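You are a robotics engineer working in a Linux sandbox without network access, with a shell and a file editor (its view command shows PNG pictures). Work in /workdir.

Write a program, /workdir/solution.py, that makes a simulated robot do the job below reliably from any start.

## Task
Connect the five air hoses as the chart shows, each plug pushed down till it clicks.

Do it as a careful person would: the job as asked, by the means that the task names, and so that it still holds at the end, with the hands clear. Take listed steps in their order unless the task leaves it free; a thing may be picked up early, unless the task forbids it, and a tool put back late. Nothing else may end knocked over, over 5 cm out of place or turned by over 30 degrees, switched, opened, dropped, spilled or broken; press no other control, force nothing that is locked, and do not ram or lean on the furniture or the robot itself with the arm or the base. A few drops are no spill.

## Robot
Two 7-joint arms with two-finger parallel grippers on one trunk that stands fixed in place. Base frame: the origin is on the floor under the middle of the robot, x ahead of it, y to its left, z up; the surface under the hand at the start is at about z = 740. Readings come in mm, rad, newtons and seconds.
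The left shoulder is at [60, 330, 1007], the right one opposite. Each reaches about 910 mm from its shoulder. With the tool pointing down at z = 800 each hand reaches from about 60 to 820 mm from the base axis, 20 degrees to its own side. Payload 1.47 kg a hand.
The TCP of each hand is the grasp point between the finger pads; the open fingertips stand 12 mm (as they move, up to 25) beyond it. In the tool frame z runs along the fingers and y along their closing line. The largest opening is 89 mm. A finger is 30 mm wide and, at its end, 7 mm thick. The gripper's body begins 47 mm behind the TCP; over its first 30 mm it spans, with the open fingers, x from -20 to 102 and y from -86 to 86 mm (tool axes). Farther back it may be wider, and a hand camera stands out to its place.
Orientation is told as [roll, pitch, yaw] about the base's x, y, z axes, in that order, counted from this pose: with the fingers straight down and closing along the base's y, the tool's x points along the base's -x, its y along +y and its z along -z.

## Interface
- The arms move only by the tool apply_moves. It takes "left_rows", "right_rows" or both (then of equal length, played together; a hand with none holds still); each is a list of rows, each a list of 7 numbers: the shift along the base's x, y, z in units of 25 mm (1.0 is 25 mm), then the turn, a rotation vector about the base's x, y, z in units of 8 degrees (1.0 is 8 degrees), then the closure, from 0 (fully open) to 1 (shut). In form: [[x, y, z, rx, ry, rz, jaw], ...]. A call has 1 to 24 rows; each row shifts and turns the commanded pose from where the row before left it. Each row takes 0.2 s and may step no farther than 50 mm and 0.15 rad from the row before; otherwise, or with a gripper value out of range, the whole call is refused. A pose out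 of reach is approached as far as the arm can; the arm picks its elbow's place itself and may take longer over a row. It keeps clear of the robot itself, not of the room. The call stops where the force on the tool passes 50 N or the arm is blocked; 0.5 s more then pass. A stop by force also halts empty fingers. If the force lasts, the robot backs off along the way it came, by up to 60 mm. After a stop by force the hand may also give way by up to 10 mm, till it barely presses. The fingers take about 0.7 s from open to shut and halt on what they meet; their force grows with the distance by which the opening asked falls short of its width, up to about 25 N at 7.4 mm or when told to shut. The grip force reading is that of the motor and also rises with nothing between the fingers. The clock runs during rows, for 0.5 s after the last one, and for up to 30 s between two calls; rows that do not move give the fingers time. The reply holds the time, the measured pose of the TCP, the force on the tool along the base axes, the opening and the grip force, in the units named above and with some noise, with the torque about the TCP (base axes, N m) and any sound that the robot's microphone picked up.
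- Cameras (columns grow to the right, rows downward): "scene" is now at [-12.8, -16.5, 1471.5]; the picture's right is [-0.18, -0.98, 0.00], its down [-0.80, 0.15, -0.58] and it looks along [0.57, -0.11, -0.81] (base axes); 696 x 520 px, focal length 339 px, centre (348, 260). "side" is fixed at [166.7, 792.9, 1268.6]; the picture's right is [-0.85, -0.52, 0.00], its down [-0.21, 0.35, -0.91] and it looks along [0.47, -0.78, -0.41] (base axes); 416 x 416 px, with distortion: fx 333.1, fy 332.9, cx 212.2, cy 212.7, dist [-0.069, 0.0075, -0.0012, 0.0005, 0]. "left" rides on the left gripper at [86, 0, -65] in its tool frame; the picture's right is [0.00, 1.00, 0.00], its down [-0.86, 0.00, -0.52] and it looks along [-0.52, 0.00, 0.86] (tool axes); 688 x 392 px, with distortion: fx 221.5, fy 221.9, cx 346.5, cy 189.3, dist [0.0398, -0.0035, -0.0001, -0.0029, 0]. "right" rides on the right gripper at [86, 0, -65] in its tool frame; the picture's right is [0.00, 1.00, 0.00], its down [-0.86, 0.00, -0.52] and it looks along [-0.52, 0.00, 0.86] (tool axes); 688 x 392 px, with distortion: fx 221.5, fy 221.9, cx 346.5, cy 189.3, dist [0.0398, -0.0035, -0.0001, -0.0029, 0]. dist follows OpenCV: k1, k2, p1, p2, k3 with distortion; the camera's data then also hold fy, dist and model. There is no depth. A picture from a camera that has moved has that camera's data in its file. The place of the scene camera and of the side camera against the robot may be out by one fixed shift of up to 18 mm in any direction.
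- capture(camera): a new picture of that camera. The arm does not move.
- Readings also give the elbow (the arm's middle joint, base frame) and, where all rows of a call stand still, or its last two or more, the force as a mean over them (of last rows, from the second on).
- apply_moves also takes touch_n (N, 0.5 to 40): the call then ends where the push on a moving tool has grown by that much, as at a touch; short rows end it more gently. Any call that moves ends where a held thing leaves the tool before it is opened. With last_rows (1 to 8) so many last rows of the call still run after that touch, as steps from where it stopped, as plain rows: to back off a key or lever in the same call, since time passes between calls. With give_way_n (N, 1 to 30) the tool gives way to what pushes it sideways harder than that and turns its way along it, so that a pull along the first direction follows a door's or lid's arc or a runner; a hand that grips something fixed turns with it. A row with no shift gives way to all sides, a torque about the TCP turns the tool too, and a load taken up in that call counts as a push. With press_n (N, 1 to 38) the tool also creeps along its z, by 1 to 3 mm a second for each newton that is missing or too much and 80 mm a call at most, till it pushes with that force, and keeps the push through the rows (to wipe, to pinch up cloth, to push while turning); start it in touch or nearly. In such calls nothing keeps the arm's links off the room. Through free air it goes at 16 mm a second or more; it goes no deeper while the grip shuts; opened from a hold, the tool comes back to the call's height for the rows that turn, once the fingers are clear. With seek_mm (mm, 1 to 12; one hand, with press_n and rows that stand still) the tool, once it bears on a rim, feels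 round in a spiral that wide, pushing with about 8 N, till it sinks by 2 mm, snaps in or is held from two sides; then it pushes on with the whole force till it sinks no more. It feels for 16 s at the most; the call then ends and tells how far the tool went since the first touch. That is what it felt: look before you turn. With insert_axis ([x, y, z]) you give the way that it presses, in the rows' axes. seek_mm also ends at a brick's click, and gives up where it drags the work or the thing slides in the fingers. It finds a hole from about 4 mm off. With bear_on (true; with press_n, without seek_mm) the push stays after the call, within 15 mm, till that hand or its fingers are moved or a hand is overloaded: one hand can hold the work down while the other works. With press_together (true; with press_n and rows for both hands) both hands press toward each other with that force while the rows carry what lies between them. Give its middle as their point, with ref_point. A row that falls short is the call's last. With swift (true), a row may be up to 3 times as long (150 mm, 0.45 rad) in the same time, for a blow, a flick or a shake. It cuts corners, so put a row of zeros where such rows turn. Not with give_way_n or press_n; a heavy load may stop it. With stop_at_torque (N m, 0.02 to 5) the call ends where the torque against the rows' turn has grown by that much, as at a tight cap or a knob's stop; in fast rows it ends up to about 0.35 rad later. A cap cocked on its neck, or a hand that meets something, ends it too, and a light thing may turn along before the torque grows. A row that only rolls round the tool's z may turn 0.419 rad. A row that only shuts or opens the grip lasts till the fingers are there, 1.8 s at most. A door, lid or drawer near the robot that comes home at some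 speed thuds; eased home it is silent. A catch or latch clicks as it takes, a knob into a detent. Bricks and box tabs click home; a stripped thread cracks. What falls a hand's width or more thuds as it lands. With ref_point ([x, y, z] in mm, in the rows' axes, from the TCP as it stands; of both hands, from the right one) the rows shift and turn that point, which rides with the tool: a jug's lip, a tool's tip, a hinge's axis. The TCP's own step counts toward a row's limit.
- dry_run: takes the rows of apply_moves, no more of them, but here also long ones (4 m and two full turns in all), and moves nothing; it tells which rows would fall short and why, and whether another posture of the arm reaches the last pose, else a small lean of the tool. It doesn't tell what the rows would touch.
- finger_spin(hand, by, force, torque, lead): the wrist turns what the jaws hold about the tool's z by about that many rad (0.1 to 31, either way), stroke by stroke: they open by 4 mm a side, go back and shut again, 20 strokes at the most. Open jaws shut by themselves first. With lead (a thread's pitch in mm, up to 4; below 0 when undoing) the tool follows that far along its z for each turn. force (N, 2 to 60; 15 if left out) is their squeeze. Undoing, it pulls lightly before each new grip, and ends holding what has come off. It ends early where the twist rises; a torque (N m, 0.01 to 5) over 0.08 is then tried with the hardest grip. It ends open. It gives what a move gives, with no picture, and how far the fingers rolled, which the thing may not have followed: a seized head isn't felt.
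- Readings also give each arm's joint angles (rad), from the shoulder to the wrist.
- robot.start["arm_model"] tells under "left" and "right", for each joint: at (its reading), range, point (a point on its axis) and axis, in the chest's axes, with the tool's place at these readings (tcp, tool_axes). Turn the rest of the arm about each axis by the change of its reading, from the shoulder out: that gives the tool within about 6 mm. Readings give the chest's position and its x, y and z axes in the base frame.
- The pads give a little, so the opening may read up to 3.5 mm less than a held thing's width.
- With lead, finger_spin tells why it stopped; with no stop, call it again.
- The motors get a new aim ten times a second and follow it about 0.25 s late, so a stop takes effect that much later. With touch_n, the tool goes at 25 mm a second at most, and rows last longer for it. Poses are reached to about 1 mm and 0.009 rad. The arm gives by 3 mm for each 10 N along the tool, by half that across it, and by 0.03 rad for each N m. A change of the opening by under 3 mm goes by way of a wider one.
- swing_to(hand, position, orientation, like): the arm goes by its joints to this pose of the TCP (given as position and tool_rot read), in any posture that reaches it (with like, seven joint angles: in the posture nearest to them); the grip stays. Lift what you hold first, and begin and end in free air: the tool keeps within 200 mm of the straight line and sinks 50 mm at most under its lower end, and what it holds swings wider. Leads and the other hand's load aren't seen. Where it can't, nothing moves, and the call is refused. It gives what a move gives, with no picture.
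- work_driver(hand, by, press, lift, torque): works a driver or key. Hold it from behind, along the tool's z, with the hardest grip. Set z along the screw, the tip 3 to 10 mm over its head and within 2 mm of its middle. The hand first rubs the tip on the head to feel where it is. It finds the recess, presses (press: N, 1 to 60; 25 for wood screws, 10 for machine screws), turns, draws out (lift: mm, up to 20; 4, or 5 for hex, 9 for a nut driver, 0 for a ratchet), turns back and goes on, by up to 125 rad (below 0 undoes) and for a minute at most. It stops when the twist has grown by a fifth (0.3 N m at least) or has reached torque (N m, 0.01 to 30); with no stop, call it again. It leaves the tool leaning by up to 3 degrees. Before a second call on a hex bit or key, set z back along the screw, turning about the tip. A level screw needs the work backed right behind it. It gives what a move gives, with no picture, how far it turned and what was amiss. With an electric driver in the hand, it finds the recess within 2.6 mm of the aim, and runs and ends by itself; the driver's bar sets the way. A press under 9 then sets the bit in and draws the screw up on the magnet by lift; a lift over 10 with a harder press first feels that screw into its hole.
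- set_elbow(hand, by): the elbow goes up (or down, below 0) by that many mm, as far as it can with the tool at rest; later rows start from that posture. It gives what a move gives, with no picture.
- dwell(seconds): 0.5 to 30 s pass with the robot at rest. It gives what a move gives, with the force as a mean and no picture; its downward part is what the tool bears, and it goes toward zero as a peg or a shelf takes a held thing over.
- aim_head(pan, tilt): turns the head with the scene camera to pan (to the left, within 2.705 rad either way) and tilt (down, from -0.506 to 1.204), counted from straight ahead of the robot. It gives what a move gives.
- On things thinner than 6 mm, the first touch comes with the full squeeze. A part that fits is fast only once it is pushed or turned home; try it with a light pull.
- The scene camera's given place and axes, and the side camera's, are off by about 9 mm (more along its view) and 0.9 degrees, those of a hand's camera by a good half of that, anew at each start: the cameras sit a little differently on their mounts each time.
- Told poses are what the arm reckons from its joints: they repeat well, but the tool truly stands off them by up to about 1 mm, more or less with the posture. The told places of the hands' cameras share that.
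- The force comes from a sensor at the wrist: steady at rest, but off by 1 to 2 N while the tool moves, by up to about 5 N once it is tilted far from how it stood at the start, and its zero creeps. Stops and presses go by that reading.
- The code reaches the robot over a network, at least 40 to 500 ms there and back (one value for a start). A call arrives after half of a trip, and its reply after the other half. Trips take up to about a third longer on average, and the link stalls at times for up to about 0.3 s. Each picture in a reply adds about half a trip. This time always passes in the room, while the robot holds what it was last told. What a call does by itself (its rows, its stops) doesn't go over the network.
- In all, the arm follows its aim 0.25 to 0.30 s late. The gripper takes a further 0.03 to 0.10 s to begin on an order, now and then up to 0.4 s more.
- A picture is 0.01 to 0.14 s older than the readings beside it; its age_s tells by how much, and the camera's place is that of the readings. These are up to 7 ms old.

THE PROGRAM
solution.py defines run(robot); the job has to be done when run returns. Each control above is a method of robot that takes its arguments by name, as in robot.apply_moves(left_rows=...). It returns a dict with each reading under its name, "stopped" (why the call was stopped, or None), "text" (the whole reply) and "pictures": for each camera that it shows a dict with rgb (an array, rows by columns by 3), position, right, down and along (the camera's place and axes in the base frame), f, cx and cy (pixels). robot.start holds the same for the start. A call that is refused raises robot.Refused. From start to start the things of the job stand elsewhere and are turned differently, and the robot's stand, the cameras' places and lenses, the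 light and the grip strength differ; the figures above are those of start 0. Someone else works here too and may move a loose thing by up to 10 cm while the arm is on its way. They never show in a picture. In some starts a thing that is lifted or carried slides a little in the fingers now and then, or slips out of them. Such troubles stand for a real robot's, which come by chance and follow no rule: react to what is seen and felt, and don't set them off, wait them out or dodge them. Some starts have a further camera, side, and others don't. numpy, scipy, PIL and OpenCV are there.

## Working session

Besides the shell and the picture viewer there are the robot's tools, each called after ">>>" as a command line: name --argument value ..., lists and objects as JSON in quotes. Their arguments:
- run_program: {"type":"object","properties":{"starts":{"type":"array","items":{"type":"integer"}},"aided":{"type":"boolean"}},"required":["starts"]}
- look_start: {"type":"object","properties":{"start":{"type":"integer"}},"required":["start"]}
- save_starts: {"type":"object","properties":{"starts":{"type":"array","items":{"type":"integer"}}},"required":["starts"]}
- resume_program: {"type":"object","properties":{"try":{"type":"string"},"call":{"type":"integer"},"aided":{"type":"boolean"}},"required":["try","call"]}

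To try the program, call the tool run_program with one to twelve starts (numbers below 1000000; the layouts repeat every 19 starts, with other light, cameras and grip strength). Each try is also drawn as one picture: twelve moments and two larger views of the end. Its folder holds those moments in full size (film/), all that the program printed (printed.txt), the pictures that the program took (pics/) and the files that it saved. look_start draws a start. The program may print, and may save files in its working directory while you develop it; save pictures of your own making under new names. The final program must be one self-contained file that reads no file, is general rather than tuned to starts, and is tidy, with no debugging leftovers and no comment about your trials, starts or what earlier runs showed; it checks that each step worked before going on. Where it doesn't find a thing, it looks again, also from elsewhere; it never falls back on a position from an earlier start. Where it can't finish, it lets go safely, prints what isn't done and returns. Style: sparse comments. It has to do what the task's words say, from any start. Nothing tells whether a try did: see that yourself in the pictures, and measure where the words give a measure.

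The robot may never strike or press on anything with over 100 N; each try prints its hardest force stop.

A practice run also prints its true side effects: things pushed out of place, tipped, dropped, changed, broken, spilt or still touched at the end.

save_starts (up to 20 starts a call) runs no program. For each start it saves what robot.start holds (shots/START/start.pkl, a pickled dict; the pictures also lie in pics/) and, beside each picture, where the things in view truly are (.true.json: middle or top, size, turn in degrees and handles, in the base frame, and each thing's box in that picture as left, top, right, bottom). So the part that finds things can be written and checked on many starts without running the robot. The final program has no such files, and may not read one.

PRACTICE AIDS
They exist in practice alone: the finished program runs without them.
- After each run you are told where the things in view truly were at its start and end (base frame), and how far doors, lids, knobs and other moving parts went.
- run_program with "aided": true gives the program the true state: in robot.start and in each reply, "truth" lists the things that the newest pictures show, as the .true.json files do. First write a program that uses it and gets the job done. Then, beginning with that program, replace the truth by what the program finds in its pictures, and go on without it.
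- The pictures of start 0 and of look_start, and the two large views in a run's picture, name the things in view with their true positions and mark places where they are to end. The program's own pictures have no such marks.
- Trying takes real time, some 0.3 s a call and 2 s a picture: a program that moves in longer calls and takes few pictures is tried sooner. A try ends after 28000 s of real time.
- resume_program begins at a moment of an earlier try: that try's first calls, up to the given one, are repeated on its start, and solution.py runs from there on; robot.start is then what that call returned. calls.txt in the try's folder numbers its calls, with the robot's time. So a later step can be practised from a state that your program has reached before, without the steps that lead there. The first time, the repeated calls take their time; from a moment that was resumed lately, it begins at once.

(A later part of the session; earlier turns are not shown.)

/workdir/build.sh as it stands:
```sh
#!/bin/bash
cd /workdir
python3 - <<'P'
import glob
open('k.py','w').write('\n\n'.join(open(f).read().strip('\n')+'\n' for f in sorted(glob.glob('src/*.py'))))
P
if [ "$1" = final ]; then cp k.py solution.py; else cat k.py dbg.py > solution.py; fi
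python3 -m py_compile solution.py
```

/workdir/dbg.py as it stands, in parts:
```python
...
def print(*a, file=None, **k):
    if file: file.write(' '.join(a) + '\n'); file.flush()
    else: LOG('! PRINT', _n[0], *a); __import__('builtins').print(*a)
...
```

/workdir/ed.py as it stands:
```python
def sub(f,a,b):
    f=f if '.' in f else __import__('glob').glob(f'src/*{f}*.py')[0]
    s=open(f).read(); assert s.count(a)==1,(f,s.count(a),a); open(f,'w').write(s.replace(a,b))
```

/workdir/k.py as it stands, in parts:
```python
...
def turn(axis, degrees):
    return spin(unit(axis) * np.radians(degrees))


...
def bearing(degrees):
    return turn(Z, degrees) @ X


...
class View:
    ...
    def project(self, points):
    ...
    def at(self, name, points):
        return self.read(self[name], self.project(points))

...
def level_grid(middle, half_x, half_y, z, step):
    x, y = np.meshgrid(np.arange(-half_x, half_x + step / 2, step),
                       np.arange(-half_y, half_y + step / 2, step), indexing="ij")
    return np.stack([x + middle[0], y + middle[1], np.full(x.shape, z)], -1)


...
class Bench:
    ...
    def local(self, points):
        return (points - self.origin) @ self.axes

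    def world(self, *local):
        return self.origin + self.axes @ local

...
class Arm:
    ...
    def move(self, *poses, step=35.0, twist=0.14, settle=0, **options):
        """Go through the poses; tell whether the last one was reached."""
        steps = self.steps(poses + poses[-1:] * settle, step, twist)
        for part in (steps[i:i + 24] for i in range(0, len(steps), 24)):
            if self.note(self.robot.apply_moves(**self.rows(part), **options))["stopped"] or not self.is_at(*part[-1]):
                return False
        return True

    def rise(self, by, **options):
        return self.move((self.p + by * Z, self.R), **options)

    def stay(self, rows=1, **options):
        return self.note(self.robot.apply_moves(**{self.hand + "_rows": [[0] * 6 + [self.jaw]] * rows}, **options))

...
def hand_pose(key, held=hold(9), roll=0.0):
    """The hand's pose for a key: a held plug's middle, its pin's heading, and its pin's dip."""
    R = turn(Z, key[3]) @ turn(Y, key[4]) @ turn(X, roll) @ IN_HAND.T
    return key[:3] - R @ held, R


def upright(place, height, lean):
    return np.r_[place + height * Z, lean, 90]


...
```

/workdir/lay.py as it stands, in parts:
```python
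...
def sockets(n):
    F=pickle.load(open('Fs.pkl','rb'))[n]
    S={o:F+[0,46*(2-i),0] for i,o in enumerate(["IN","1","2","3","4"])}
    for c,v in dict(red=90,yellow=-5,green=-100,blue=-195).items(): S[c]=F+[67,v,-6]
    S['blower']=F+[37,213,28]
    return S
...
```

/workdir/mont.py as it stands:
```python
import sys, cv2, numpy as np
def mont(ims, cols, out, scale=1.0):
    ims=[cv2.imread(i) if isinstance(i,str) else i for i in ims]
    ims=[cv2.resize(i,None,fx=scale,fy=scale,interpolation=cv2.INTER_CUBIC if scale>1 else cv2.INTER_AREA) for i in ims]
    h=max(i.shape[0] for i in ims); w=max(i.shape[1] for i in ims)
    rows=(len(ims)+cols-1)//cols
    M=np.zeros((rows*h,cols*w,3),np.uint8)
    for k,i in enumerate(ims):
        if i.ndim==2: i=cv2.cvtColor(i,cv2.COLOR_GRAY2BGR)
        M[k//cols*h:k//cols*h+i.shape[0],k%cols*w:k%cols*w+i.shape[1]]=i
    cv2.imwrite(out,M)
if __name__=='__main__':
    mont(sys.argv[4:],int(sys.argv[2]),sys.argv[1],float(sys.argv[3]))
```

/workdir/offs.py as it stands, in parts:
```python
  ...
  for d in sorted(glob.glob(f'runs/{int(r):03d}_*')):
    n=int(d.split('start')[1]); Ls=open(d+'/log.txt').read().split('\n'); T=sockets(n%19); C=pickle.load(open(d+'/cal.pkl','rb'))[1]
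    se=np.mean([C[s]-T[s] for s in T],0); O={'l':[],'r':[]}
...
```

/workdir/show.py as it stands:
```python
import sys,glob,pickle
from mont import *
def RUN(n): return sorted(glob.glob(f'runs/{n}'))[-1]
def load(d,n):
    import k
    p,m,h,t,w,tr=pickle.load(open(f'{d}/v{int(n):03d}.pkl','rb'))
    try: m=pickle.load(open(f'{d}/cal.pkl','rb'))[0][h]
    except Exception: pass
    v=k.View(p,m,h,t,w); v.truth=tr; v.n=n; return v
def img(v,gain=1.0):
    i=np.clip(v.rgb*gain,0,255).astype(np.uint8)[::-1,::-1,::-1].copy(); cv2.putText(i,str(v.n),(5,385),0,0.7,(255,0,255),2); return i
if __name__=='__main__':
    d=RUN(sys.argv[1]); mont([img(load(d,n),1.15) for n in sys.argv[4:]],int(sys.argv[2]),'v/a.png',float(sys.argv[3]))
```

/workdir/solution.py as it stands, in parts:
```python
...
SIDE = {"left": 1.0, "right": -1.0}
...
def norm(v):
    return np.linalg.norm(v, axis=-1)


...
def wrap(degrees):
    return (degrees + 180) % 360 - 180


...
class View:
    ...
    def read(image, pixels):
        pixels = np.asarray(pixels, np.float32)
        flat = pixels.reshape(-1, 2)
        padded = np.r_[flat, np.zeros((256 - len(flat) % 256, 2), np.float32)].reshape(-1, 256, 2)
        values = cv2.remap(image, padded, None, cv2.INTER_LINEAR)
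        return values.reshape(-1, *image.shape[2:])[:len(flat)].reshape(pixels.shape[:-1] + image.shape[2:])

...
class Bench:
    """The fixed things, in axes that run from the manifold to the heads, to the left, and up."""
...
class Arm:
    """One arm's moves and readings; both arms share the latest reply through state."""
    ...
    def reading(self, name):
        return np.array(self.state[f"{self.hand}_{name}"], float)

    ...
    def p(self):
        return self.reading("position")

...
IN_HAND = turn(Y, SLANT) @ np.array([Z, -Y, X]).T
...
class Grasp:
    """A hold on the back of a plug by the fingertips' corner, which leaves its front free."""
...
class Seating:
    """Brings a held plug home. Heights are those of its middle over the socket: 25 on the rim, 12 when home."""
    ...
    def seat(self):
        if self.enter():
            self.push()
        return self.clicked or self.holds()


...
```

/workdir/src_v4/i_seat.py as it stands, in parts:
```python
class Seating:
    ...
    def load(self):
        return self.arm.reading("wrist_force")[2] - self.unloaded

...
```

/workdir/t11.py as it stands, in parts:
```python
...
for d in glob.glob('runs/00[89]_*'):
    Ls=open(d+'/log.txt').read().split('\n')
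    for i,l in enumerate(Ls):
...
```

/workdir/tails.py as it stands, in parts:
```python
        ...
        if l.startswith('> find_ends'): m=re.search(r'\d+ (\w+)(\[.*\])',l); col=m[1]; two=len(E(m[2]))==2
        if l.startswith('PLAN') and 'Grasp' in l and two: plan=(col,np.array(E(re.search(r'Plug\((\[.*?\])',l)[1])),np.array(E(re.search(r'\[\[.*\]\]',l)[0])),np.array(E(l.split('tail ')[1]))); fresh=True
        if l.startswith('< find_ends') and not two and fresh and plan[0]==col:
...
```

View /workdir/v/b.png

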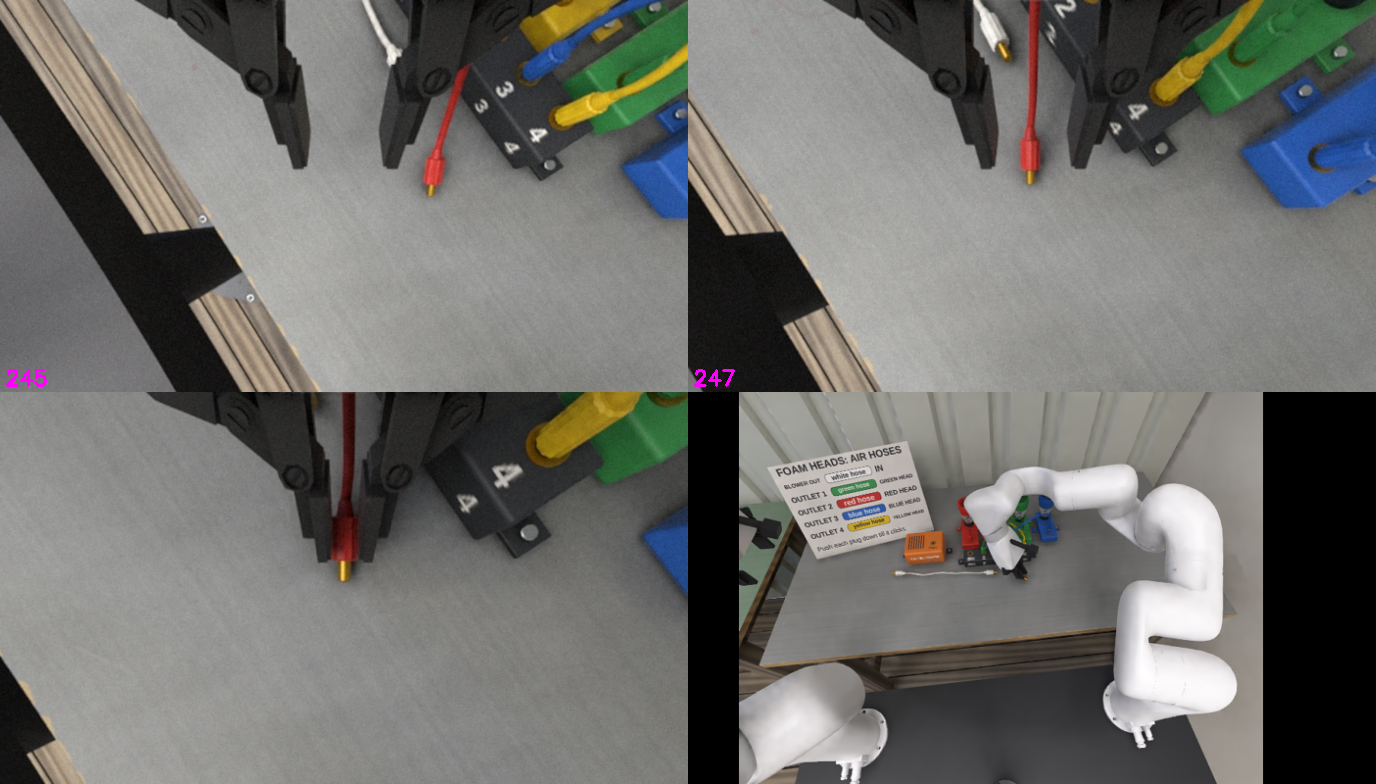

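```bash
cd /workdir && cat > probe3.py <<'E'


class _G:
    fits = Grasp.fits
def run(robot):
    np.set_printoptions(precision=1, suppress=True)
    state = dict(robot.start)
    hand = next(h for h in SIDE if 10 < state[h + "_grip_width"] < 20)
    arm = Arm.__new__(Arm); arm.robot, arm.hand, arm.state, arm.jaw, arm.snaps = robot, hand, state, 1.0, 0
    g = _G(); g.held = np.array(HELD); socket = np.array(SOCKET)
    note = arm.note
    def show(r):
        note(r); p, R = arm.p, arm.R
        t = [f"{np.array(x['centre']) - socket} t{x.get('tilt')} ih{(x['centre'] - p) @ R - 3 * IN_HAND[:, 0]}" for x in r.get("truth") or [] if "plug" in x["name"] and norm(x["centre"] - p - R @ g.held) < 22]
        print(" ".join(f"h{p + R @ g.held - socket} F{arm.reading('wrist_force')} {t[0] if t else ''} {r.get('heard') or ''}".split()))
        return r
    arm.note = show
    robot.capture(camera=hand)
    print(Seating(arm, g, socket, LEAN).seat())
E
cat > P <<'E'
#!/bin/bash
# P run start call : build a seating probe
./build.sh final; python3 - "$@" >> solution.py <<'Q'
import sys,re,pickle,numpy as np,k
from ast import literal_eval as E
r,s,c=sys.argv[1:4]; d=f'runs/{int(r):03d}_start{s}'; L=open(d+'/log.txt').read().split('\n')
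i=L.index(f'> seat {c}'); held=E(next(l for l in L[i::-1] if l.startswith('< take')).split('held ')[1])
route=E(re.search(r'\[\[.*\]\]',next(l for l in L[i::-1] if l.startswith('PLAN')))[0])
S=pickle.load(open(d+'/cal.pkl','rb'))[1]; so=min(S.values(),key=lambda p:k.norm(p[:2]-route[-1][:2]))
print(f'\nHELD,SOCKET,LEAN={held},{so.tolist()},{k.Bench(S).leans[np.argmin(abs(k.wrap(k.Bench(S).leans-route[-1][3])))]}')
Q
cat probe3.py >> solution.py
E
chmod +x P; ./P 11 587 256; grep -n REFUSED runs/011_start580/log.txt | head -3 | cut -c1-200; grep -B3 -A1 REFUSED runs/011_start588/log.txt | head -12 | cut -c1-220
```

```text
352:  REFUSED swing_to it found no way there; nothing moved
353:  REFUSED swing_to it found no way there; nothing moved
354:  REFUSED swing_to it found no way there; nothing moved
  206 LOOK left
< find_ends Plug([443.9,261.7,748.0] way 107 dip -1 m 0.97) err 999 Plug([531.3,-37.1,748.3] way -73 dip -1 m 0.97) err 999
  208 ap l 359.40 [380.0,469.7,1039.7] [0.0,0.0,1.57] [-2.61,-1.76,0.6,2.08,1.17,2.49,3.06] [-0.6,-0.3,-0.2] w 88.80  
  REFUSED swing_to it found no way there; nothing moved
  REFUSED swing_to it found no way there; nothing moved
  REFUSED swing_to it found no way there; nothing moved
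  REFUSED swing_to it found no way there; nothing moved
  REFUSED swing_to it found no way there; nothing moved
  REFUSED swing_to it found no way there; nothing moved
  REFUSED swing_to it found no way there; nothing moved
  REFUSED swing_to it found no way there; nothing moved
  REFUSED swing_to it found no way there; nothing moved
```

>>> resume_program --try "011_start587" --call 256 --aided true

```text
start 587: the program ran to its end; ended at 443 s after 14 calls; force stops 0; side effects: ah red hose a is still touched; picture: runs/014_start587/film.png
truly, at the start (base frame, mm): white air hose middle [621.0, 246.0, 744.0]; white hose plug middle [642.0, 400.0, 748.0], turned 172.0 degrees; white hose plug middle [599.0, 92.0, 748.0], turned 172.0 degrees; green air hose middle [613.0, -178.0, 744.0]; green hose plug middle [609.0, -23.0, 748.0], turned -178.0 degrees; green hose plug middle [616.0, -334.0, 748.0], turned -178.0 degrees; red air hose middle [470.0, -54.0, 744.0]; red hose plug middle [450.0, 100.0, 748.0], turned -171.0 degrees; red hose plug middle [490.0, -208.0, 748.0], turned -172.0 degrees; blue air hose middle [540.0, 179.0, 744.0]; blue hose plug middle [531.0, 335.0, 748.0], turned -178.0 degrees; blue hose plug middle [549.0, 24.0, 748.0], turned -179.0 degrees; yellow air hose middle [530.0, 105.0, 747.0]; yellow hose plug middle [588.0, 248.0, 748.0], turned -53.0 degrees; yellow hose plug middle [494.0, -46.0, 748.0], turned 173.0 degrees
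truly, at the end (base frame, mm): white air hose middle [621.0, 246.0, 744.0]; white hose plug middle [642.0, 400.0, 748.0], turned 172.0 degrees; white hose plug middle [599.0, 92.0, 748.0], turned 172.0 degrees; green air hose middle [707.0, 19.0, 855.0]; green hose plug middle [679.0, 96.0, 782.0], turned 168.0 degrees; green hose plug middle [745.0, -50.0, 776.0], turned -123.0 degrees; red air hose middle [671.0, 78.0, 829.0]; red hose plug middle [745.0, 140.0, 780.0], turned -10.0 degrees; red hose plug middle [585.0, -8.0, 756.0], turned 100.0 degrees; blue air hose middle [709.0, -72.0, 854.0]; blue hose plug middle [679.0, 4.0, 782.0], turned 67.0 degrees; blue hose plug middle [745.0, -145.0, 776.0], turned -164.0 degrees; yellow air hose middle [719.0, 16.0, 857.0]; yellow hose plug middle [745.0, 45.0, 777.0], turned -30.0 degrees; yellow hose plug middle [678.0, -42.0, 782.0], turned 79.0 degrees; hose chart middle [944.0, 431.0, 873.0], turned -87.0 degrees
h[-0.3 -0.6 31.8] F[0.9 0.1 0. ] [ 1.3 -1.7 28.2] t0 ih[-4.8 -0.5 27.9]
h[ 0.6 0.6 25.3] F[0.7 0.2 1.1] [ 1.3 -0.7 22.2] t2 ih[-4.5 -1. 27. ]
h[-5.2 2.1 18.2] F[ 3.1 -0.5 -1.3] [-3.7 1.3 15.2] t5 ih[-4.9 -0.3 27.3]
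h[-1.4 0.7 18.4] F[-2.6 1.1 1.5] [-0.7 0.3 15.2] t3 ih[-4.1 -0.2 26.9]
h[ 1.7 -0.4 17.9] F[-3.2 0.8 4.2] [ 1.3 -0.7 15.2] t9 ih[-3.5 -0.4 26. ]
h[ 1.5 -0.4 17.9] F[-1.6 0.9 6.2] [ 1.3 -0.7 15.2] t9 ih[-3.6 -0.4 26. ]
h[ 1.7 -0.4 17.8] F[ 0.3 -0.2 7.6] [ 1.3 -0.7 15.2] t9 ih[-3.6 -0.5 25.8]
h[ 1.6 -0.5 17.7] F[ 2.3 -0.6 9.7] [ 1.3 -0.7 15.2] t9 ih[-3.7 -0.4 25.7]
h[ 1.4 -0.7 17.1] F[ 1.7 -0.3 12. ] [ 1.3 -0.7 14.2] t9 ih[-3.5 -0.1 26.2]
h[ 1.4 -0.7 16.7] F[ 3.3 -1. 14.2] [ 1.3 -0.7 14.2] t9 ih[-3.8 -0.1 25.9]
h[ 1.3 -0.3 16.1] F[ 2.4 -1.1 16.5] [ 1.3 -0.7 13.2] t8 ih[-3.8 -0.4 26.3]
h[-1.2 0.5 15.8] F[ 3.5 -1.2 11. ] [-0.7 -0.7 13.2] t4 ih[-4.5 -1. 26.5]
h[-3.2 1.2 15.5] F[ 4.6 -1.1 3.4] [-1.7 0.3 13.2] t1 ih[-5.4 -0.4 26.7]
False
```

```bash
cd /workdir && cat > t12.py <<'E'
import re,glob,pickle,numpy as np,k
from ast import literal_eval as E
from lay import sockets
np.set_printoptions(precision=2,suppress=True)
S=[];O=[];D=[];A=[]
for d in glob.glob('runs/00[89]_*'):
    n=int(d.split('start')[1]); T=np.array(list(sockets(n%19).values()))
    Ls=open(d+'/log.txt').read().split('\n')
    for i,l in enumerate(Ls):
        if l.startswith('> seat'):
            m=re.search(r' \w(\[[^\]]*\])t(\d+)',Ls[i-1])
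            if not m or int(m[2])>12: continue
            c=np.array(E(m[1])); t=T[np.argmin(k.norm(T-c))]; H=lambda x:np.array(E(re.search(r' h (\[[^\]]*\])',x)[1]))
            o=(H(Ls[i-1])-(c-t))[:2]
            yaw=E(re.findall(r'\[[^\]]*\]',Ls[i-1])[1])[2]; R=k.turn(k.Z,np.degrees(yaw))[:2,:2]
            if re.search(r' 8 4 h',Ls[i+2]): S.append(H(Ls[i+2])[:2]@R); O.append(o@R); A.append(H(Ls[i+1])[2])
            else: D.append(o@R)
S,O,D,A=map(np.array,(S,O,D,A))
print('direct',len(D),D.mean(0),D.std(0)); print('seek',len(O),O.mean(0),O.std(0),'s',S.mean(0),S.std(0))
for w in (0,.3,.5,.7,1): e=k.norm(O-w*S); print(w,np.percentile(e,[50,90,100]))
for s,o,a in sorted(zip(S,O,A),key=lambda x:-k.norm(x[0]))[:16]: print(s,o,a)
E
python3 t12.py
```

```text
direct 64 [-0.21 -0.41] [0.67 0.74]
seek 96 [-0.91 -0.57] [1.09 0.84] s [-0.04 -0.32] [1.82 1.47]
0 [1.42 2.51 3.94]
0.3 [1.27 2.41 5.04]
0.5 [1.29 2.45 7.13]
0.7 [1.34 2.52 9.24]
1 [ 1.49  3.04 12.45]
[ 3.03 10.37] [-1.96 -1.04] 22.7
[5.49 0.31] [-2.7  -0.84] 27.6
[-4.95 -1.6 ] [-2.16 -0.38] 26.2
[4.3 2. ] [-1.   1.8] 25.6
[ 4.24 -1.05] [-1.42 -2.07] 27.5
[ 4.26 -0.58] [ 1.61 -0.9 ] 25.0
[-4.14  0.56] [-2.4  0.2] 26.8
[-4.1 -0.4] [-3.8  0.3] 22.4
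[-0.64  3.91] [0.1  3.32] 25.3
[-3.8  0. ] [-1.5  0.6] 21.7
[-3.4 -1.6] [-1.2 -0.1] 25.0
[ 3.63 -0.11] [ 1.36 -0.37] 21.1
[-3.49  0.64] [-0.25  0.2 ] 21.2
[-2.36 -2.57] [-2.7  -1.94] 21.5
[-2.83 -1.57] [-0.98 -2.27] 23.6
[ 3.03 -1.01] [-0.01 -1.17] 21.3
```

```bash
cd /workdir && cat > src/i_seat.py <<'E'
class Seating:
    """Brings a held plug home. Heights are those of its middle over the socket: 25 on the rim, 12 when home."""

    def __init__(self, arm, grasp, socket, lean):
        self.arm, self.grasp, self.socket, self.lean = arm, grasp, socket, lean
        arm.move(self.pose(32), step=8, settle=3)
        self.unloaded, self.snaps, self.aim = arm.reading("wrist_force"), arm.snaps, arm.p

    def pose(self, height):
        return hand_pose(upright(self.socket, height, self.lean), self.grasp.held)

    @property
    def height(self):
        return (self.arm.p + self.arm.R @ self.grasp.held - self.socket)[2]

    @property
    def force(self):
        return self.arm.reading("wrist_force") - self.unloaded

    @property
    def clicked(self):
        return self.arm.snaps > self.snaps

    def may_push(self, most):
        return not self.clicked and norm(self.force) < most and self.height > 7.5

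    def nudge(self, by):
        """Shift the arm's aim, which under load lies well beyond where the hand is."""
        self.arm.move((self.arm.p + by, self.pose(0)[1]), step=2, settle=1)
        self.aim = self.arm.p if self.arm.state["stopped"] else self.aim + by

    def enter(self):
        """Lower the pin into the hole; where it lands on the rim, feel round for the hole."""
        self.arm.move(self.pose(18), step=2, touch_n=5)
        for seek in (4, 7):
            if self.height > 21 and not self.clicked:
                self.arm.stay(3, press_n=8, seek_mm=seek, insert_axis=[0, 0, -1])
        self.aim = self.arm.p
        return self.height < 23

    def push(self):
        """Push straight down; a plug that leans jams, so then work it round under the push."""
        for _ in range(7):
            if self.may_push(17):
                self.nudge(self.pose(self.height - 3)[0] - self.arm.p)
        for i in range(12):
            if self.may_push(30):
                aside = self.pose(0)[0] + (3 + i / 4) * bearing(self.lean + 180 + 60 * i) - self.aim
                self.nudge(np.r_[aside[:2], np.clip(self.force[2] - 20, -3, 3)])
        self.nudge(0.85 * (self.arm.p - self.aim))

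    def holds(self):
        """Whether the plug resists a light pull."""
        self.arm.rise(12, step=1, touch_n=9)
        return self.force[2] < -6 and self.height < 14

    def seat(self):
        if self.enter():
            self.push()
        return self.clicked or self.holds()
E
./P 11 587 256
```

```text
(no output)
```

>>> resume_program --try "011_start587" --call 256 --aided true

```text
start 587: the program ran to its end; ended at 466 s after 25 calls; force stops 0; side effects: ah red hose a is still touched; picture: runs/015_start587/film.png
truly, at the start (base frame, mm): white air hose middle [621.0, 246.0, 744.0]; white hose plug middle [642.0, 400.0, 748.0], turned 172.0 degrees; white hose plug middle [599.0, 92.0, 748.0], turned 172.0 degrees; green air hose middle [613.0, -178.0, 744.0]; green hose plug middle [609.0, -23.0, 748.0], turned -178.0 degrees; green hose plug middle [616.0, -334.0, 748.0], turned -178.0 degrees; red air hose middle [470.0, -54.0, 744.0]; red hose plug middle [450.0, 100.0, 748.0], turned -171.0 degrees; red hose plug middle [490.0, -208.0, 748.0], turned -172.0 degrees; blue air hose middle [540.0, 179.0, 744.0]; blue hose plug middle [531.0, 335.0, 748.0], turned -178.0 degrees; blue hose plug middle [549.0, 24.0, 748.0], turned -179.0 degrees; yellow air hose middle [530.0, 105.0, 747.0]; yellow hose plug middle [588.0, 248.0, 748.0], turned -53.0 degrees; yellow hose plug middle [494.0, -46.0, 748.0], turned 173.0 degrees
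truly, at the end (base frame, mm): white air hose middle [621.0, 246.0, 744.0]; white hose plug middle [642.0, 400.0, 748.0], turned 172.0 degrees; white hose plug middle [599.0, 92.0, 748.0], turned 172.0 degrees; green air hose middle [707.0, 19.0, 855.0]; green hose plug middle [678.0, 96.0, 782.0], turned 168.0 degrees; green hose plug middle [745.0, -50.0, 776.0], turned -123.0 degrees; red air hose middle [676.0, 79.0, 832.0]; red hose plug middle [749.0, 137.0, 790.0], turned -10.0 degrees; red hose plug middle [587.0, -2.0, 756.0], turned 97.0 degrees; blue air hose middle [709.0, -72.0, 854.0]; blue hose plug middle [679.0, 4.0, 782.0], turned 67.0 degrees; blue hose plug middle [745.0, -145.0, 776.0], turned -164.0 degrees; yellow air hose middle [719.0, 16.0, 857.0]; yellow hose plug middle [745.0, 45.0, 777.0], turned -30.0 degrees; yellow hose plug middle [678.0, -42.0, 782.0], turned 79.0 degrees; hose chart middle [944.0, 431.0, 873.0], turned -87.0 degrees
h[-0.3 -0.5 31.8] F[0.9 0.1 0. ] [ 1.3 -1.7 28.2] t0 ih[-4.9 -0.6 27.9]
h[ 0.7 0.7 25.2] F[0.8 0.1 0.9] [ 2.3 -0.7 22.2] t1 ih[-5.2 -0.8 27.4]
h[-5.7 2.3 18. ] F[ 2.9 -0.5 -1.5] [-3.7 1.3 16.2] t6 ih[-6.1 -0.2 26.5]
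h[-1.1 0.5 18.2] F[-2.7 0.7 1.1] [-0.7 -0.7 16.2] t3 ih[-4.8 -1. 26. ]
h[ 1.2 -0.4 17.7] F[-2.1 0.8 3.8] [ 1.3 -0.7 15.2] t8 ih[-4. -0.3 26. ]
h[ 1.3 -0.3 17.5] F[-2.5 0.7 5.8] [ 1.3 -0.7 15.2] t8 ih[-4. -0.4 25.8]
h[ 1.3 -0.4 17.3] F[ 0. -0.4 7.3] [ 1.3 -0.7 15.2] t8 ih[-4.1 -0.3 25.6]
h[ 1.3 -0.3 17. ] F[ 0.3 -0.1 10.3] [ 1.3 -0.7 15.2] t9 ih[-4.4 -0.4 25.4]
h[ 1.3 -0.6 16.7] F[ 0.7 -0.3 11.9] [ 1.3 -0.7 14.2] t8 ih[-3.9 -0.1 26. ]
h[ 1.3 -0.6 16.3] F[ 0.9 -1. 14.6] [ 1.3 -0.7 14.2] t9 ih[-4.1 -0.1 25.6]
h[ 4.1 -1.2 14. ] F[-11.7 2.8 20.1] [ 3.3 -1.7 13.2] t15 ih[-4.3 -0.8 24.1]
h[ 4.3 -1.1 14. ] F[-10.2 0.8 20. ] [ 3.3 -1.7 13.2] t15 ih[-4.2 -0.9 24.1]
h[ 3.8 -1.3 14.3] F[-2.9 -1.7 17.4] [ 2.3 -0.7 13.2] t14 ih[-3.3 -0. 23.8]
h[ 3.4 -1.3 14.3] F[-0.5 -1.2 19.5] [ 2.3 -1.7 13.2] t13 ih[-3.8 -0.8 24.2]
h[ 3.5 -1.4 14.1] F[-2.1 2. 20.2] [ 2.3 -1.7 13.2] t13 ih[-3.9 -0.7 24.1]
h[ 4.1 -1.3 13.5] F[-8.7 4.5 21.6] [ 3.3 -1.7 13.2] t15 ih[-4.5 -0.7 23.7]
h[ 4.6 -1.3 13.3] F[-13.6 3.7 22. ] [ 3.3 -1.7 13.2] t15 ih[-4.3 -0.9 23.3]
h[ 4.5 -1.2 13.3] F[-10.8 -0.3 18. ] [ 3.3 -1.7 13.2] t15 ih[-4.4 -1. 23.4]
h[ 4. -1. 13.4] F[-2.5 -3.5 16.9] [ 2.3 -0.7 13.2] t14 ih[-3.6 -0.3 23.1]
h[ 3.2 -1.2 13.8] F[ 2.9 -1.9 18.6] [ 2.3 -0.7 13.2] t12 ih[-4. 0.1 23.7]
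h[ 3.3 -1.4 13.5] F[-1.7 3.1 22.3] [ 2.3 -1.7 13.2] t12 ih[-4.3 -0.6 23.6]
h[ 4. -1.6 13.2] F[-9.3 6.5 22.1] [ 2.3 -1.7 13.2] t14 ih[-3.9 -0.7 23. ]
h[ 3.3 -1.3 13.5] F[-2.1 2.1 3.2] [ 2.3 -1.7 13.2] t12 ih[-4.4 -0.8 23.7]
h[ 3.1 -2.8 23.8] F[0.9 0. 0.2] [ 2.3 -2.7 23.2] t10 ih[-4.3 -0.3 23.9]
False
```

```bash
cd /workdir && python3 - <<'E'
from ed import sub
s=open('src/i_seat.py').read()
a=s.index('    def push(self):'); b=s.index('    def holds(self):')
s=s[:a]+'''    def push(self):
        """Push in short steps, each aimed anew since the arm yields; a plug that leans jams, so rock it."""
        for rock in [0.5] * 6 + [4] * 4 + [0.5, -3, -3, -3, -3, 0.5, 4, 7, 7, 7]:
            if self.clicked or norm(self.force) > 30 or self.height < 7.5:
                break
            off = self.pose(0)[0] + rock * bearing(self.lean) - self.arm.p
            strain = self.force - np.clip(self.force, -5, 5)
            self.nudge(np.r_[(1.2 * off + 0.7 * strain)[:2], np.clip(self.force[2] - 21, -3, 3)])
        self.nudge(0.85 * (self.arm.p - self.aim))

'''+s[b:]
open('src/i_seat.py','w').write(s)
sub('i_seat','''    def may_push(self, most):
        return not self.clicked and norm(self.force) < most and self.height > 7.5

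''','')
E
./P 11 587 256
```

```text
(no output)
```

>>> resume_program --try "011_start587" --call 256 --aided true

```text
start 587: the program ran to its end; ended at 441 s after 12 calls; force stops 0; side effects: ah red hose a is still touched; picture: runs/016_start587/film.png
truly, at the start (base frame, mm): white air hose middle [621.0, 246.0, 744.0]; white hose plug middle [642.0, 400.0, 748.0], turned 172.0 degrees; white hose plug middle [599.0, 92.0, 748.0], turned 172.0 degrees; green air hose middle [613.0, -178.0, 744.0]; green hose plug middle [609.0, -23.0, 748.0], turned -178.0 degrees; green hose plug middle [616.0, -334.0, 748.0], turned -178.0 degrees; red air hose middle [470.0, -54.0, 744.0]; red hose plug middle [450.0, 100.0, 748.0], turned -171.0 degrees; red hose plug middle [490.0, -208.0, 748.0], turned -172.0 degrees; blue air hose middle [540.0, 179.0, 744.0]; blue hose plug middle [531.0, 335.0, 748.0], turned -178.0 degrees; blue hose plug middle [549.0, 24.0, 748.0], turned -179.0 degrees; yellow air hose middle [530.0, 105.0, 747.0]; yellow hose plug middle [588.0, 248.0, 748.0], turned -53.0 degrees; yellow hose plug middle [494.0, -46.0, 748.0], turned 173.0 degrees
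truly, at the end (base frame, mm): white air hose middle [621.0, 246.0, 744.0]; white hose plug middle [642.0, 400.0, 748.0], turned 172.0 degrees; white hose plug middle [599.0, 92.0, 748.0], turned 172.0 degrees; green air hose middle [707.0, 19.0, 855.0]; green hose plug middle [679.0, 96.0, 782.0], turned 168.0 degrees; green hose plug middle [745.0, -50.0, 776.0], turned -123.0 degrees; red air hose middle [671.0, 79.0, 826.0]; red hose plug middle [745.0, 140.0, 775.0], turned -10.0 degrees; red hose plug middle [584.0, -7.0, 756.0], turned 100.0 degrees; blue air hose middle [709.0, -72.0, 854.0]; blue hose plug middle [679.0, 4.0, 782.0], turned 67.0 degrees; blue hose plug middle [745.0, -145.0, 776.0], turned -164.0 degrees; yellow air hose middle [719.0, 16.0, 857.0]; yellow hose plug middle [745.0, 45.0, 777.0], turned -30.0 degrees; yellow hose plug middle [678.0, -42.0, 782.0], turned 79.0 degrees; hose chart middle [944.0, 431.0, 873.0], turned -87.0 degrees
h[-0.3 -0.6 31.8] F[0.9 0.1 0. ] [ 1.3 -1.7 28.2] t0 ih[-4.8 -0.5 27.9]
h[ 0.6 0.6 25.3] F[0.7 0.2 1.1] [ 1.3 -0.7 22.2] t2 ih[-4.5 -1. 27. ]
h[-1.2 0. 16.9] F[0.8 0.5 1.4] [-0.7 -0.7 14.2] t3 ih[-4.3 -0.6 26.4]
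h[-0.5 0.2 16.9] F[-3.4 1. 5.1] [ 0.3 -0.7 14.2] t5 ih[-4.6 -0.6 26.6]
h[-0. 0.2 16.8] F[-3.6 1.4 7.9] [ 0.3 -0.7 14.2] t6 ih[-4.3 -0.7 26.3]
h[ 0.9 -0.4 16.2] F[-3.7 1.1 10.5] [ 1.3 -0.7 13.2] t8 ih[-4. -0.2 26.6]
h[ 1. -0.3 16.1] F[-2.2 0.4 12.9] [ 1.3 -0.7 13.2] t8 ih[-3.9 -0.3 26.5]
h[ 1. -0.3 16. ] F[-0.2 0. 15.2] [ 1.3 -0.7 13.2] t8 ih[-4. -0.3 26.4]
h[ 0.9 -0.2 15.7] F[ 0.2 -0.8 17.5] [ 1.3 -0.7 13.2] t8 ih[-4.3 -0.4 26.1]
h[-2.9 1.1 10.8] F[ 6.1 -1.9 14. ] [-1.7 0.3 8.2] t0 ih[-5. -0.4 26.8] snap
h[-3.1 1.1 10.8] F[ 3.2 -0.5 2.9] [-1.7 0.3 8.2] t0 ih[-5.2 -0.3 26.9]
True
```

```bash
cd /workdir && ./P 11 582 362; sed -n '333,337p' runs/011_start580/calls.txt; ./L 11 580 330 330 f | cut -c1-40
```

```text
333 573.9 s apply_moves
334 575.1 s apply_moves
335 576.3 s apply_moves
336 577.6 s apply_moves
337 578.9 s apply_moves
  330 ap l 561.40 [735.8,-135.5,818.5] [
> seat 330
```

>>> resume_program --try "011_start582" --call 362 --aided true

```text
start 582: the program ran to its end; ended at 625 s after 12 calls; force stops 0; side effects: ah white hose b is still touched; picture: runs/017_start582/film.png
truly, at the start (base frame, mm): white air hose middle [525.0, 134.0, 744.0]; white hose plug middle [541.0, 288.0, 748.0], turned 174.0 degrees; white hose plug middle [508.0, -21.0, 748.0], turned 174.0 degrees; green air hose middle [515.0, -295.0, 744.0]; green hose plug middle [513.0, -140.0, 748.0], turned -179.0 degrees; green hose plug middle [516.0, -451.0, 748.0], turned -179.0 degrees; red air hose middle [369.0, -242.0, 744.0]; red hose plug middle [371.0, -87.0, 748.0], turned 0.0 degrees; red hose plug middle [365.0, -398.0, 748.0], turned 178.0 degrees; blue air hose middle [436.0, 108.0, 744.0]; blue hose plug middle [421.0, 263.0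, 748.0], turned -178.0 degrees; blue hose plug middle [451.0, -47.0, 748.0], turned -175.0 degrees; yellow air hose middle [367.0, -67.0, 746.0]; yellow hose plug middle [317.0, 76.0, 748.0], turned 34.0 degrees; yellow hose plug middle [356.0, -217.0, 748.0], turned -178.0 degrees
truly, at the end (base frame, mm): white air hose middle [602.0, 91.0, 875.0]; white hose plug middle [615.0, 162.0, 810.0], turned -25.0 degrees; white hose plug middle [578.0, 42.0, 782.0], turned -167.0 degrees; green air hose middle [605.0, -84.0, 854.0]; green hose plug middle [578.0, -4.0, 782.0], turned 156.0 degrees; green hose plug middle [645.0, -150.0, 777.0], turned -121.0 degrees; red air hose middle [614.0, -11.0, 863.0]; red hose plug middle [645.0, 40.0, 777.0], turned -21.0 degrees; red hose plug middle [579.0, -51.0, 787.0], turned 60.0 degrees; blue air hose middle [610.0, -173.0, 855.0]; blue hose plug middle [579.0, -96.0, 783.0], turned 54.0 degrees; blue hose plug middle [645.0, -245.0, 776.0], turned -160.0 degrees; yellow air hose middle [622.0, -88.0, 858.0]; yellow hose plug middle [645.0, -55.0, 776.0], turned -18.0 degrees; yellow hose plug middle [578.0, -142.0, 783.0], turned 59.0 degrees; hose chart middle [782.0, 402.0, 873.0], turned -77.0 degrees
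h[ 0.2 -0.2 32. ] F[ 0.6 -0.7 -0.3] [ 3.9 -0.4 31.5] t5 ih[-5.7 -0.2 25. ]
h[ 0.2 0. 22.3] F[-0.2 -0.4 -0.1] [ 3.9 0.6 21.5] t5 ih[-5.5 0.6 25.2]
h[-0.8 0.9 15.6] F[ 1.1 -0.8 -0.6] [ 2.9 1.6 15.5] t6 ih[-5.9 0.6 24.7]
h[-0.2 0.9 15.7] F[-1.8 1.8 5. ] [ 2.9 1.6 14.5] t7 ih[-4.9 0.7 25.3]
h[ 0.6 0.5 15.2] F[-3.8 4.1 9.5] [ 3.9 0.6 14.5] t8 ih[-5.2 0.1 25. ]
h[ 0.5 0.4 15. ] F[-2.6 5.5 12.2] [ 3.9 0.6 14.5] t8 ih[-5.4 0.1 24.9]
h[ 0.8 0.7 14.7] F[-2.1 5. 15.5] [ 3.9 0.6 14.5] t9 ih[-5.3 -0.2 24.4]
h[ 0.8 0.8 14.1] F[-1.1 5.5 18.1] [ 3.9 0.6 13.5] t9 ih[-5.1 -0.2 24.8]
h[ 1. 0.7 13.7] F[-0.1 6.2 20. ] [ 3.9 0.6 13.5] t9 ih[-5.2 -0.2 24.3]
h[-3.6 0.9 8.6] F[ 5.5 3.6 13.5] [0.9 0.6 9.5] t1 ih[-7.1 -0.3 24.2] snap
h[-3.6 1. 8.6] F[ 1.5 -0.3 2.7] [0.9 1.6 9.5] t1 ih[-7.2 0.6 24.1]
True
```

```bash
cd /workdir; ./L 11 582 284 298 | cut -c1-150; for d in runs/009_* runs/011_*; do echo -n "$(basename $d | cut -c10-):$(grep -c 'HEARD snap' $d/log.txt)/$(grep -c '< seat True' $d/log.txt) "; done; echo; cat runs/01[01]_*/log.txt | grep -o 'HEARD [a-z, ]*' | cut -c1-14 | sort | uniq -c; ./L 11 584 244 252 | cut -c1-150
```

```text
284 ap r [562.9,-52.2,825.4] F[-0.5,0.0,-0.6] w 16.10 h [0.0,-0.6,32.4] T [10.0,-80.0,-30.0]
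> seat 284
285 ap r [563.2,-50.3,813.4] F[-1.4,0.7,3.5] w 16.10 5 h [0.4,1.3,20.5] T [30.0,-60.0,-30.0]
> push 285
286 ap r [562.9,-50.2,811.0] F[-1.1,1.1,3.8] w 16.10 h [0.1,1.4,18.1] T [70.0,-90.0,0.0]
287 ap r [563.4,-50.3,811.0] F[-0.9,2.6,7.3] w 16.10 h [0.4,1.4,18.0] T [60.0,-80.0,-20.0]
288 ap r [563.3,-50.7,810.2] F[-0.7,2.9,10.7] w 15.50 h [0.6,1.0,17.3] T [80.0,-90.0,-10.0]
289 ap r [563.4,-50.6,809.3] F[-2.1,2.6,12.9] w 15.50 h [0.6,1.0,16.4] T [150.0,-260.0,20.0]
290 ap r [563.8,-50.8,808.9] F[-2.1,2.5,15.6] w 15.50 h [0.8,0.7,15.9] T [100.0,-290.0,-10.0]
291 ap r [563.9,-51.1,808.4] F[-2.7,2.6,19.3] w 15.50 h [1.0,0.4,15.5] T [90.0,-310.0,-10.0]
292 ap r [563.8,-51.0,807.6] F[-3.0,1.6,22.0] w 15.50 h [1.0,0.5,14.7] T [80.0,-410.0,-10.0]
293 ap r [562.1,-51.6,803.0] F[-2.0,3.7,19.0] w 15.50 h [-0.9,0.2,10.0] T [80.0,-360.0,0.0] HEARD snap
294 ap r [561.9,-51.8,803.1] F[1.9,7.0,8.4] w 15.50 h [-1.3,0.0,10.0] T [220.0,-320.0,70.0]
< seat True
295 ap r [561.8,-51.8,803.0] F[0.4,0.4,-0.5] w 26.70 h [-1.3,-0.0,9.9] T [-50.0,0.0,-60.0]
296 ap r [453.6,-58.8,961.2] F[0.5,0.1,-0.9] w 26.70
> find_ends 296 white['blower', 'IN']
298 ap r [380.5,-470.8,1041.3] F[0.4,0.5,-0.7] w 26.70
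190:10/10 191:10/10 193:10/10 194:10/10 195:10/10 196:10/10 197:10/10 198:10/10 201:10/10 204:10/10 205:10/10 208:10/10 572:10/10 579:10/10 580:10/10 582:10/10 583:10/10 584:10/10 585:10/10 586:10/10 587:10/10 588:10/10 
      3 HEARD pop 
    128 HEARD snap 
     28 HEARD snap it 
      3 HEARD thud 
      1 HEARD thud the
245 ap r [555.5,-73.4,838.1] F[0.1,0.5,0.4] w 27.20
246 ap r [556.6,-73.3,806.8] F[0.0,0.6,0.2] w 27.20 8
247 ap r [557.0,-73.8,806.9] F[0.2,0.7,0.1] w 4.80
< take Plug([530.0,-64.4,759.0] way 161 dip 50 m 0.97) err 999 held [0.6,-0.0,14.7]
248 ap r [509.6,-64.9,835.1] F[41.5,6.0,-10.2] w 5.20
249 ap r [489.8,-62.0,796.2] F[0.1,0.7,0.2] w 4.80 5 HEARD pop
250 ap r [489.7,-62.1,796.1] F[0.1,0.5,0.1] w 26.80
251 ap r [489.5,-62.2,969.8] F[0.0,0.5,0.0] w 26.80
> find_ends 251 green['1']
```

```bash
cd /workdir && cat > t13.py <<'E'
import sys,re,k
from show import *
from scipy import ndimage
def gaps(view,colour,grid,zone):
    pieces,count=ndimage.label(view.at(colour,grid)*zone>0.35,np.ones((3,3)))
    large=np.flatnonzero(np.bincount(pieces.ravel())>100)[1:]
    return sum((ndimage.distance_transform_edt(pieces!=i)<7 for i in large),0*zone)>1
ims=[]
for d in sorted(glob.glob(f'runs/{sys.argv[1]}*')):
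    L=open(d+'/log.txt').read(); ns=re.findall(r'(\d+) LOOK',L[:L.index('CAL')]); ns=ns[7:9]+ns[14:16]
    b=k.Bench(pickle.load(open(d+'/cal.pkl','rb'))[1]); vs=[load(d,n) for n in ns]
    grid=k.level_grid(b.world(-150,0,0),150,480,746,1.5); zone=b.local(grid)[...,0]<-38
    out=[]
    for lo in k.COLOURS:
        G=[gaps(v,lo,grid,zone*v.at('clear',grid)) for v in vs]
        for up in k.COLOURS:
            w=[int((g*v.at(up,grid)).sum()) for g,v in zip(G,vs)]
            if up!=lo and max(w)>2: out.append(f'{up[0]}>{lo[0]}{w}'.replace(' ',''))
    print(d[14:],*out)
    v=sum(v.read(v.rgb,v.project(grid))*(v.at('clear',grid)/k.norm(grid-v.eye)**8)[...,None] for v in vs)/(sum(v.at('clear',grid)/k.norm(grid-v.eye)**8 for v in vs)[...,None]+1e-40)
    i=np.clip(v*1.15,0,255).astype(np.uint8)[::-1,::-1,::-1].copy(); cv2.putText(i,d[14:],(5,190),0,0.7,(255,0,255),2); ims.append(i)
mont(ims,2,'v/a.png',1)
E
python3 t13.py 011
```

```text
572 y>g[0,8,19,3]
579 b>y[36,44,50,45]
580 g>y[27,31,0,40]
582 y>r[14,8,0,14]
583
584 b>r[33,33,38,35] b>y[0,43,46,43]
585 g>r[17,22,0,24] y>g[75,64,58,60]
586
587 y>b[0,16,0,0]
588 g>r[4,3,0,1] w>y[20,18,26,20] w>b[0,22,17,19]
```

View /workdir/v/a.png

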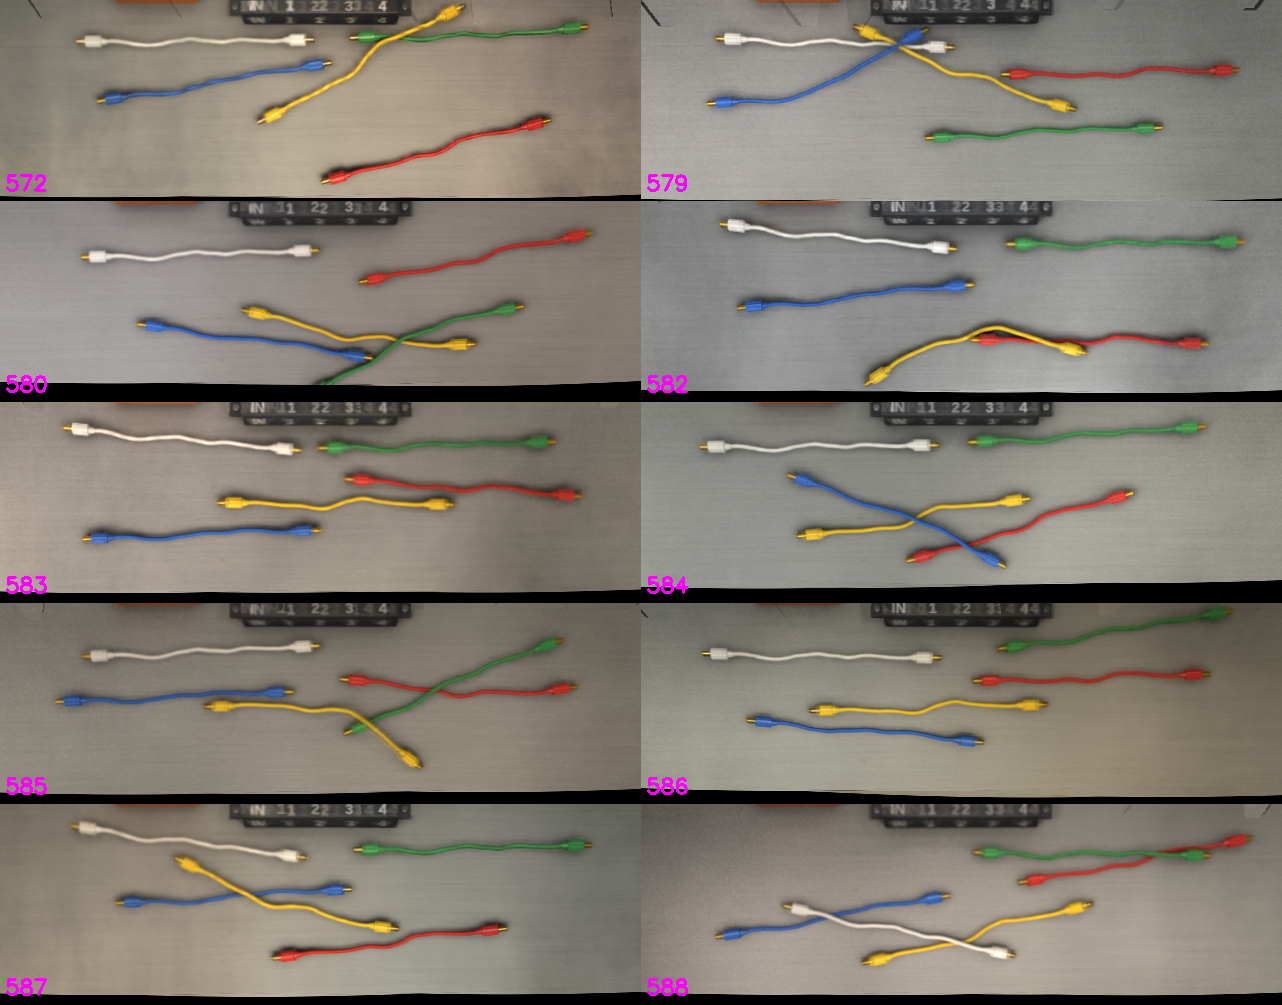

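```bash
cd /workdir && sed -i 's/zone>0.35/zone>0.45/; s/!=i)<7/!=i)<11/; s/zone=b.local(grid)\[...,0\]<-38/zone=(b.local(grid)[...,0]<15)\&(b.distance(grid).reshape(grid.shape[:2])>6)/; s/b.world(-150,0,0),150,480/b.world(-150,0,0),165,480/' t13.py && python3 t13.py 011 && python3 t13.py 009
```

```text
572 y>g[44,53,66,55]
579 b>y[108,94,109,94]
580 g>y[55,63,0,76]
582 y>r[63,52,0,65]
583
584 b>r[77,73,82,70] b>y[0,83,89,84]
585 y>r[5,5,0,6] g>r[37,46,0,50] y>g[123,114,130,114]
586
587 y>b[0,64,38,36]
588 y>r[2,3,0,2] g>r[22,23,0,23] w>y[43,38,56,43] w>b[0,49,43,43]
190
191
193 y>r[94,84,0,93] r>b[51,57,62,53]
194
195 y>b[0,62,62,60] g>b[85,71,88,74]
196 y>r[22,15,64,48]
197 y>b[0,66,61,58] y>w[0,39,38,23]
198 y>r[76,77,0,76]
201 y>b[0,40,31,33]
204 b>r[82,72,74,72] b>y[0,81,85,81]
205 y>r[6,7,0,5] g>r[38,44,0,53] y>g[129,116,0,127]
208 y>r[4,2,0,4] g>r[31,39,0,35] w>y[44,41,54,49] w>b[0,44,50,43]
```

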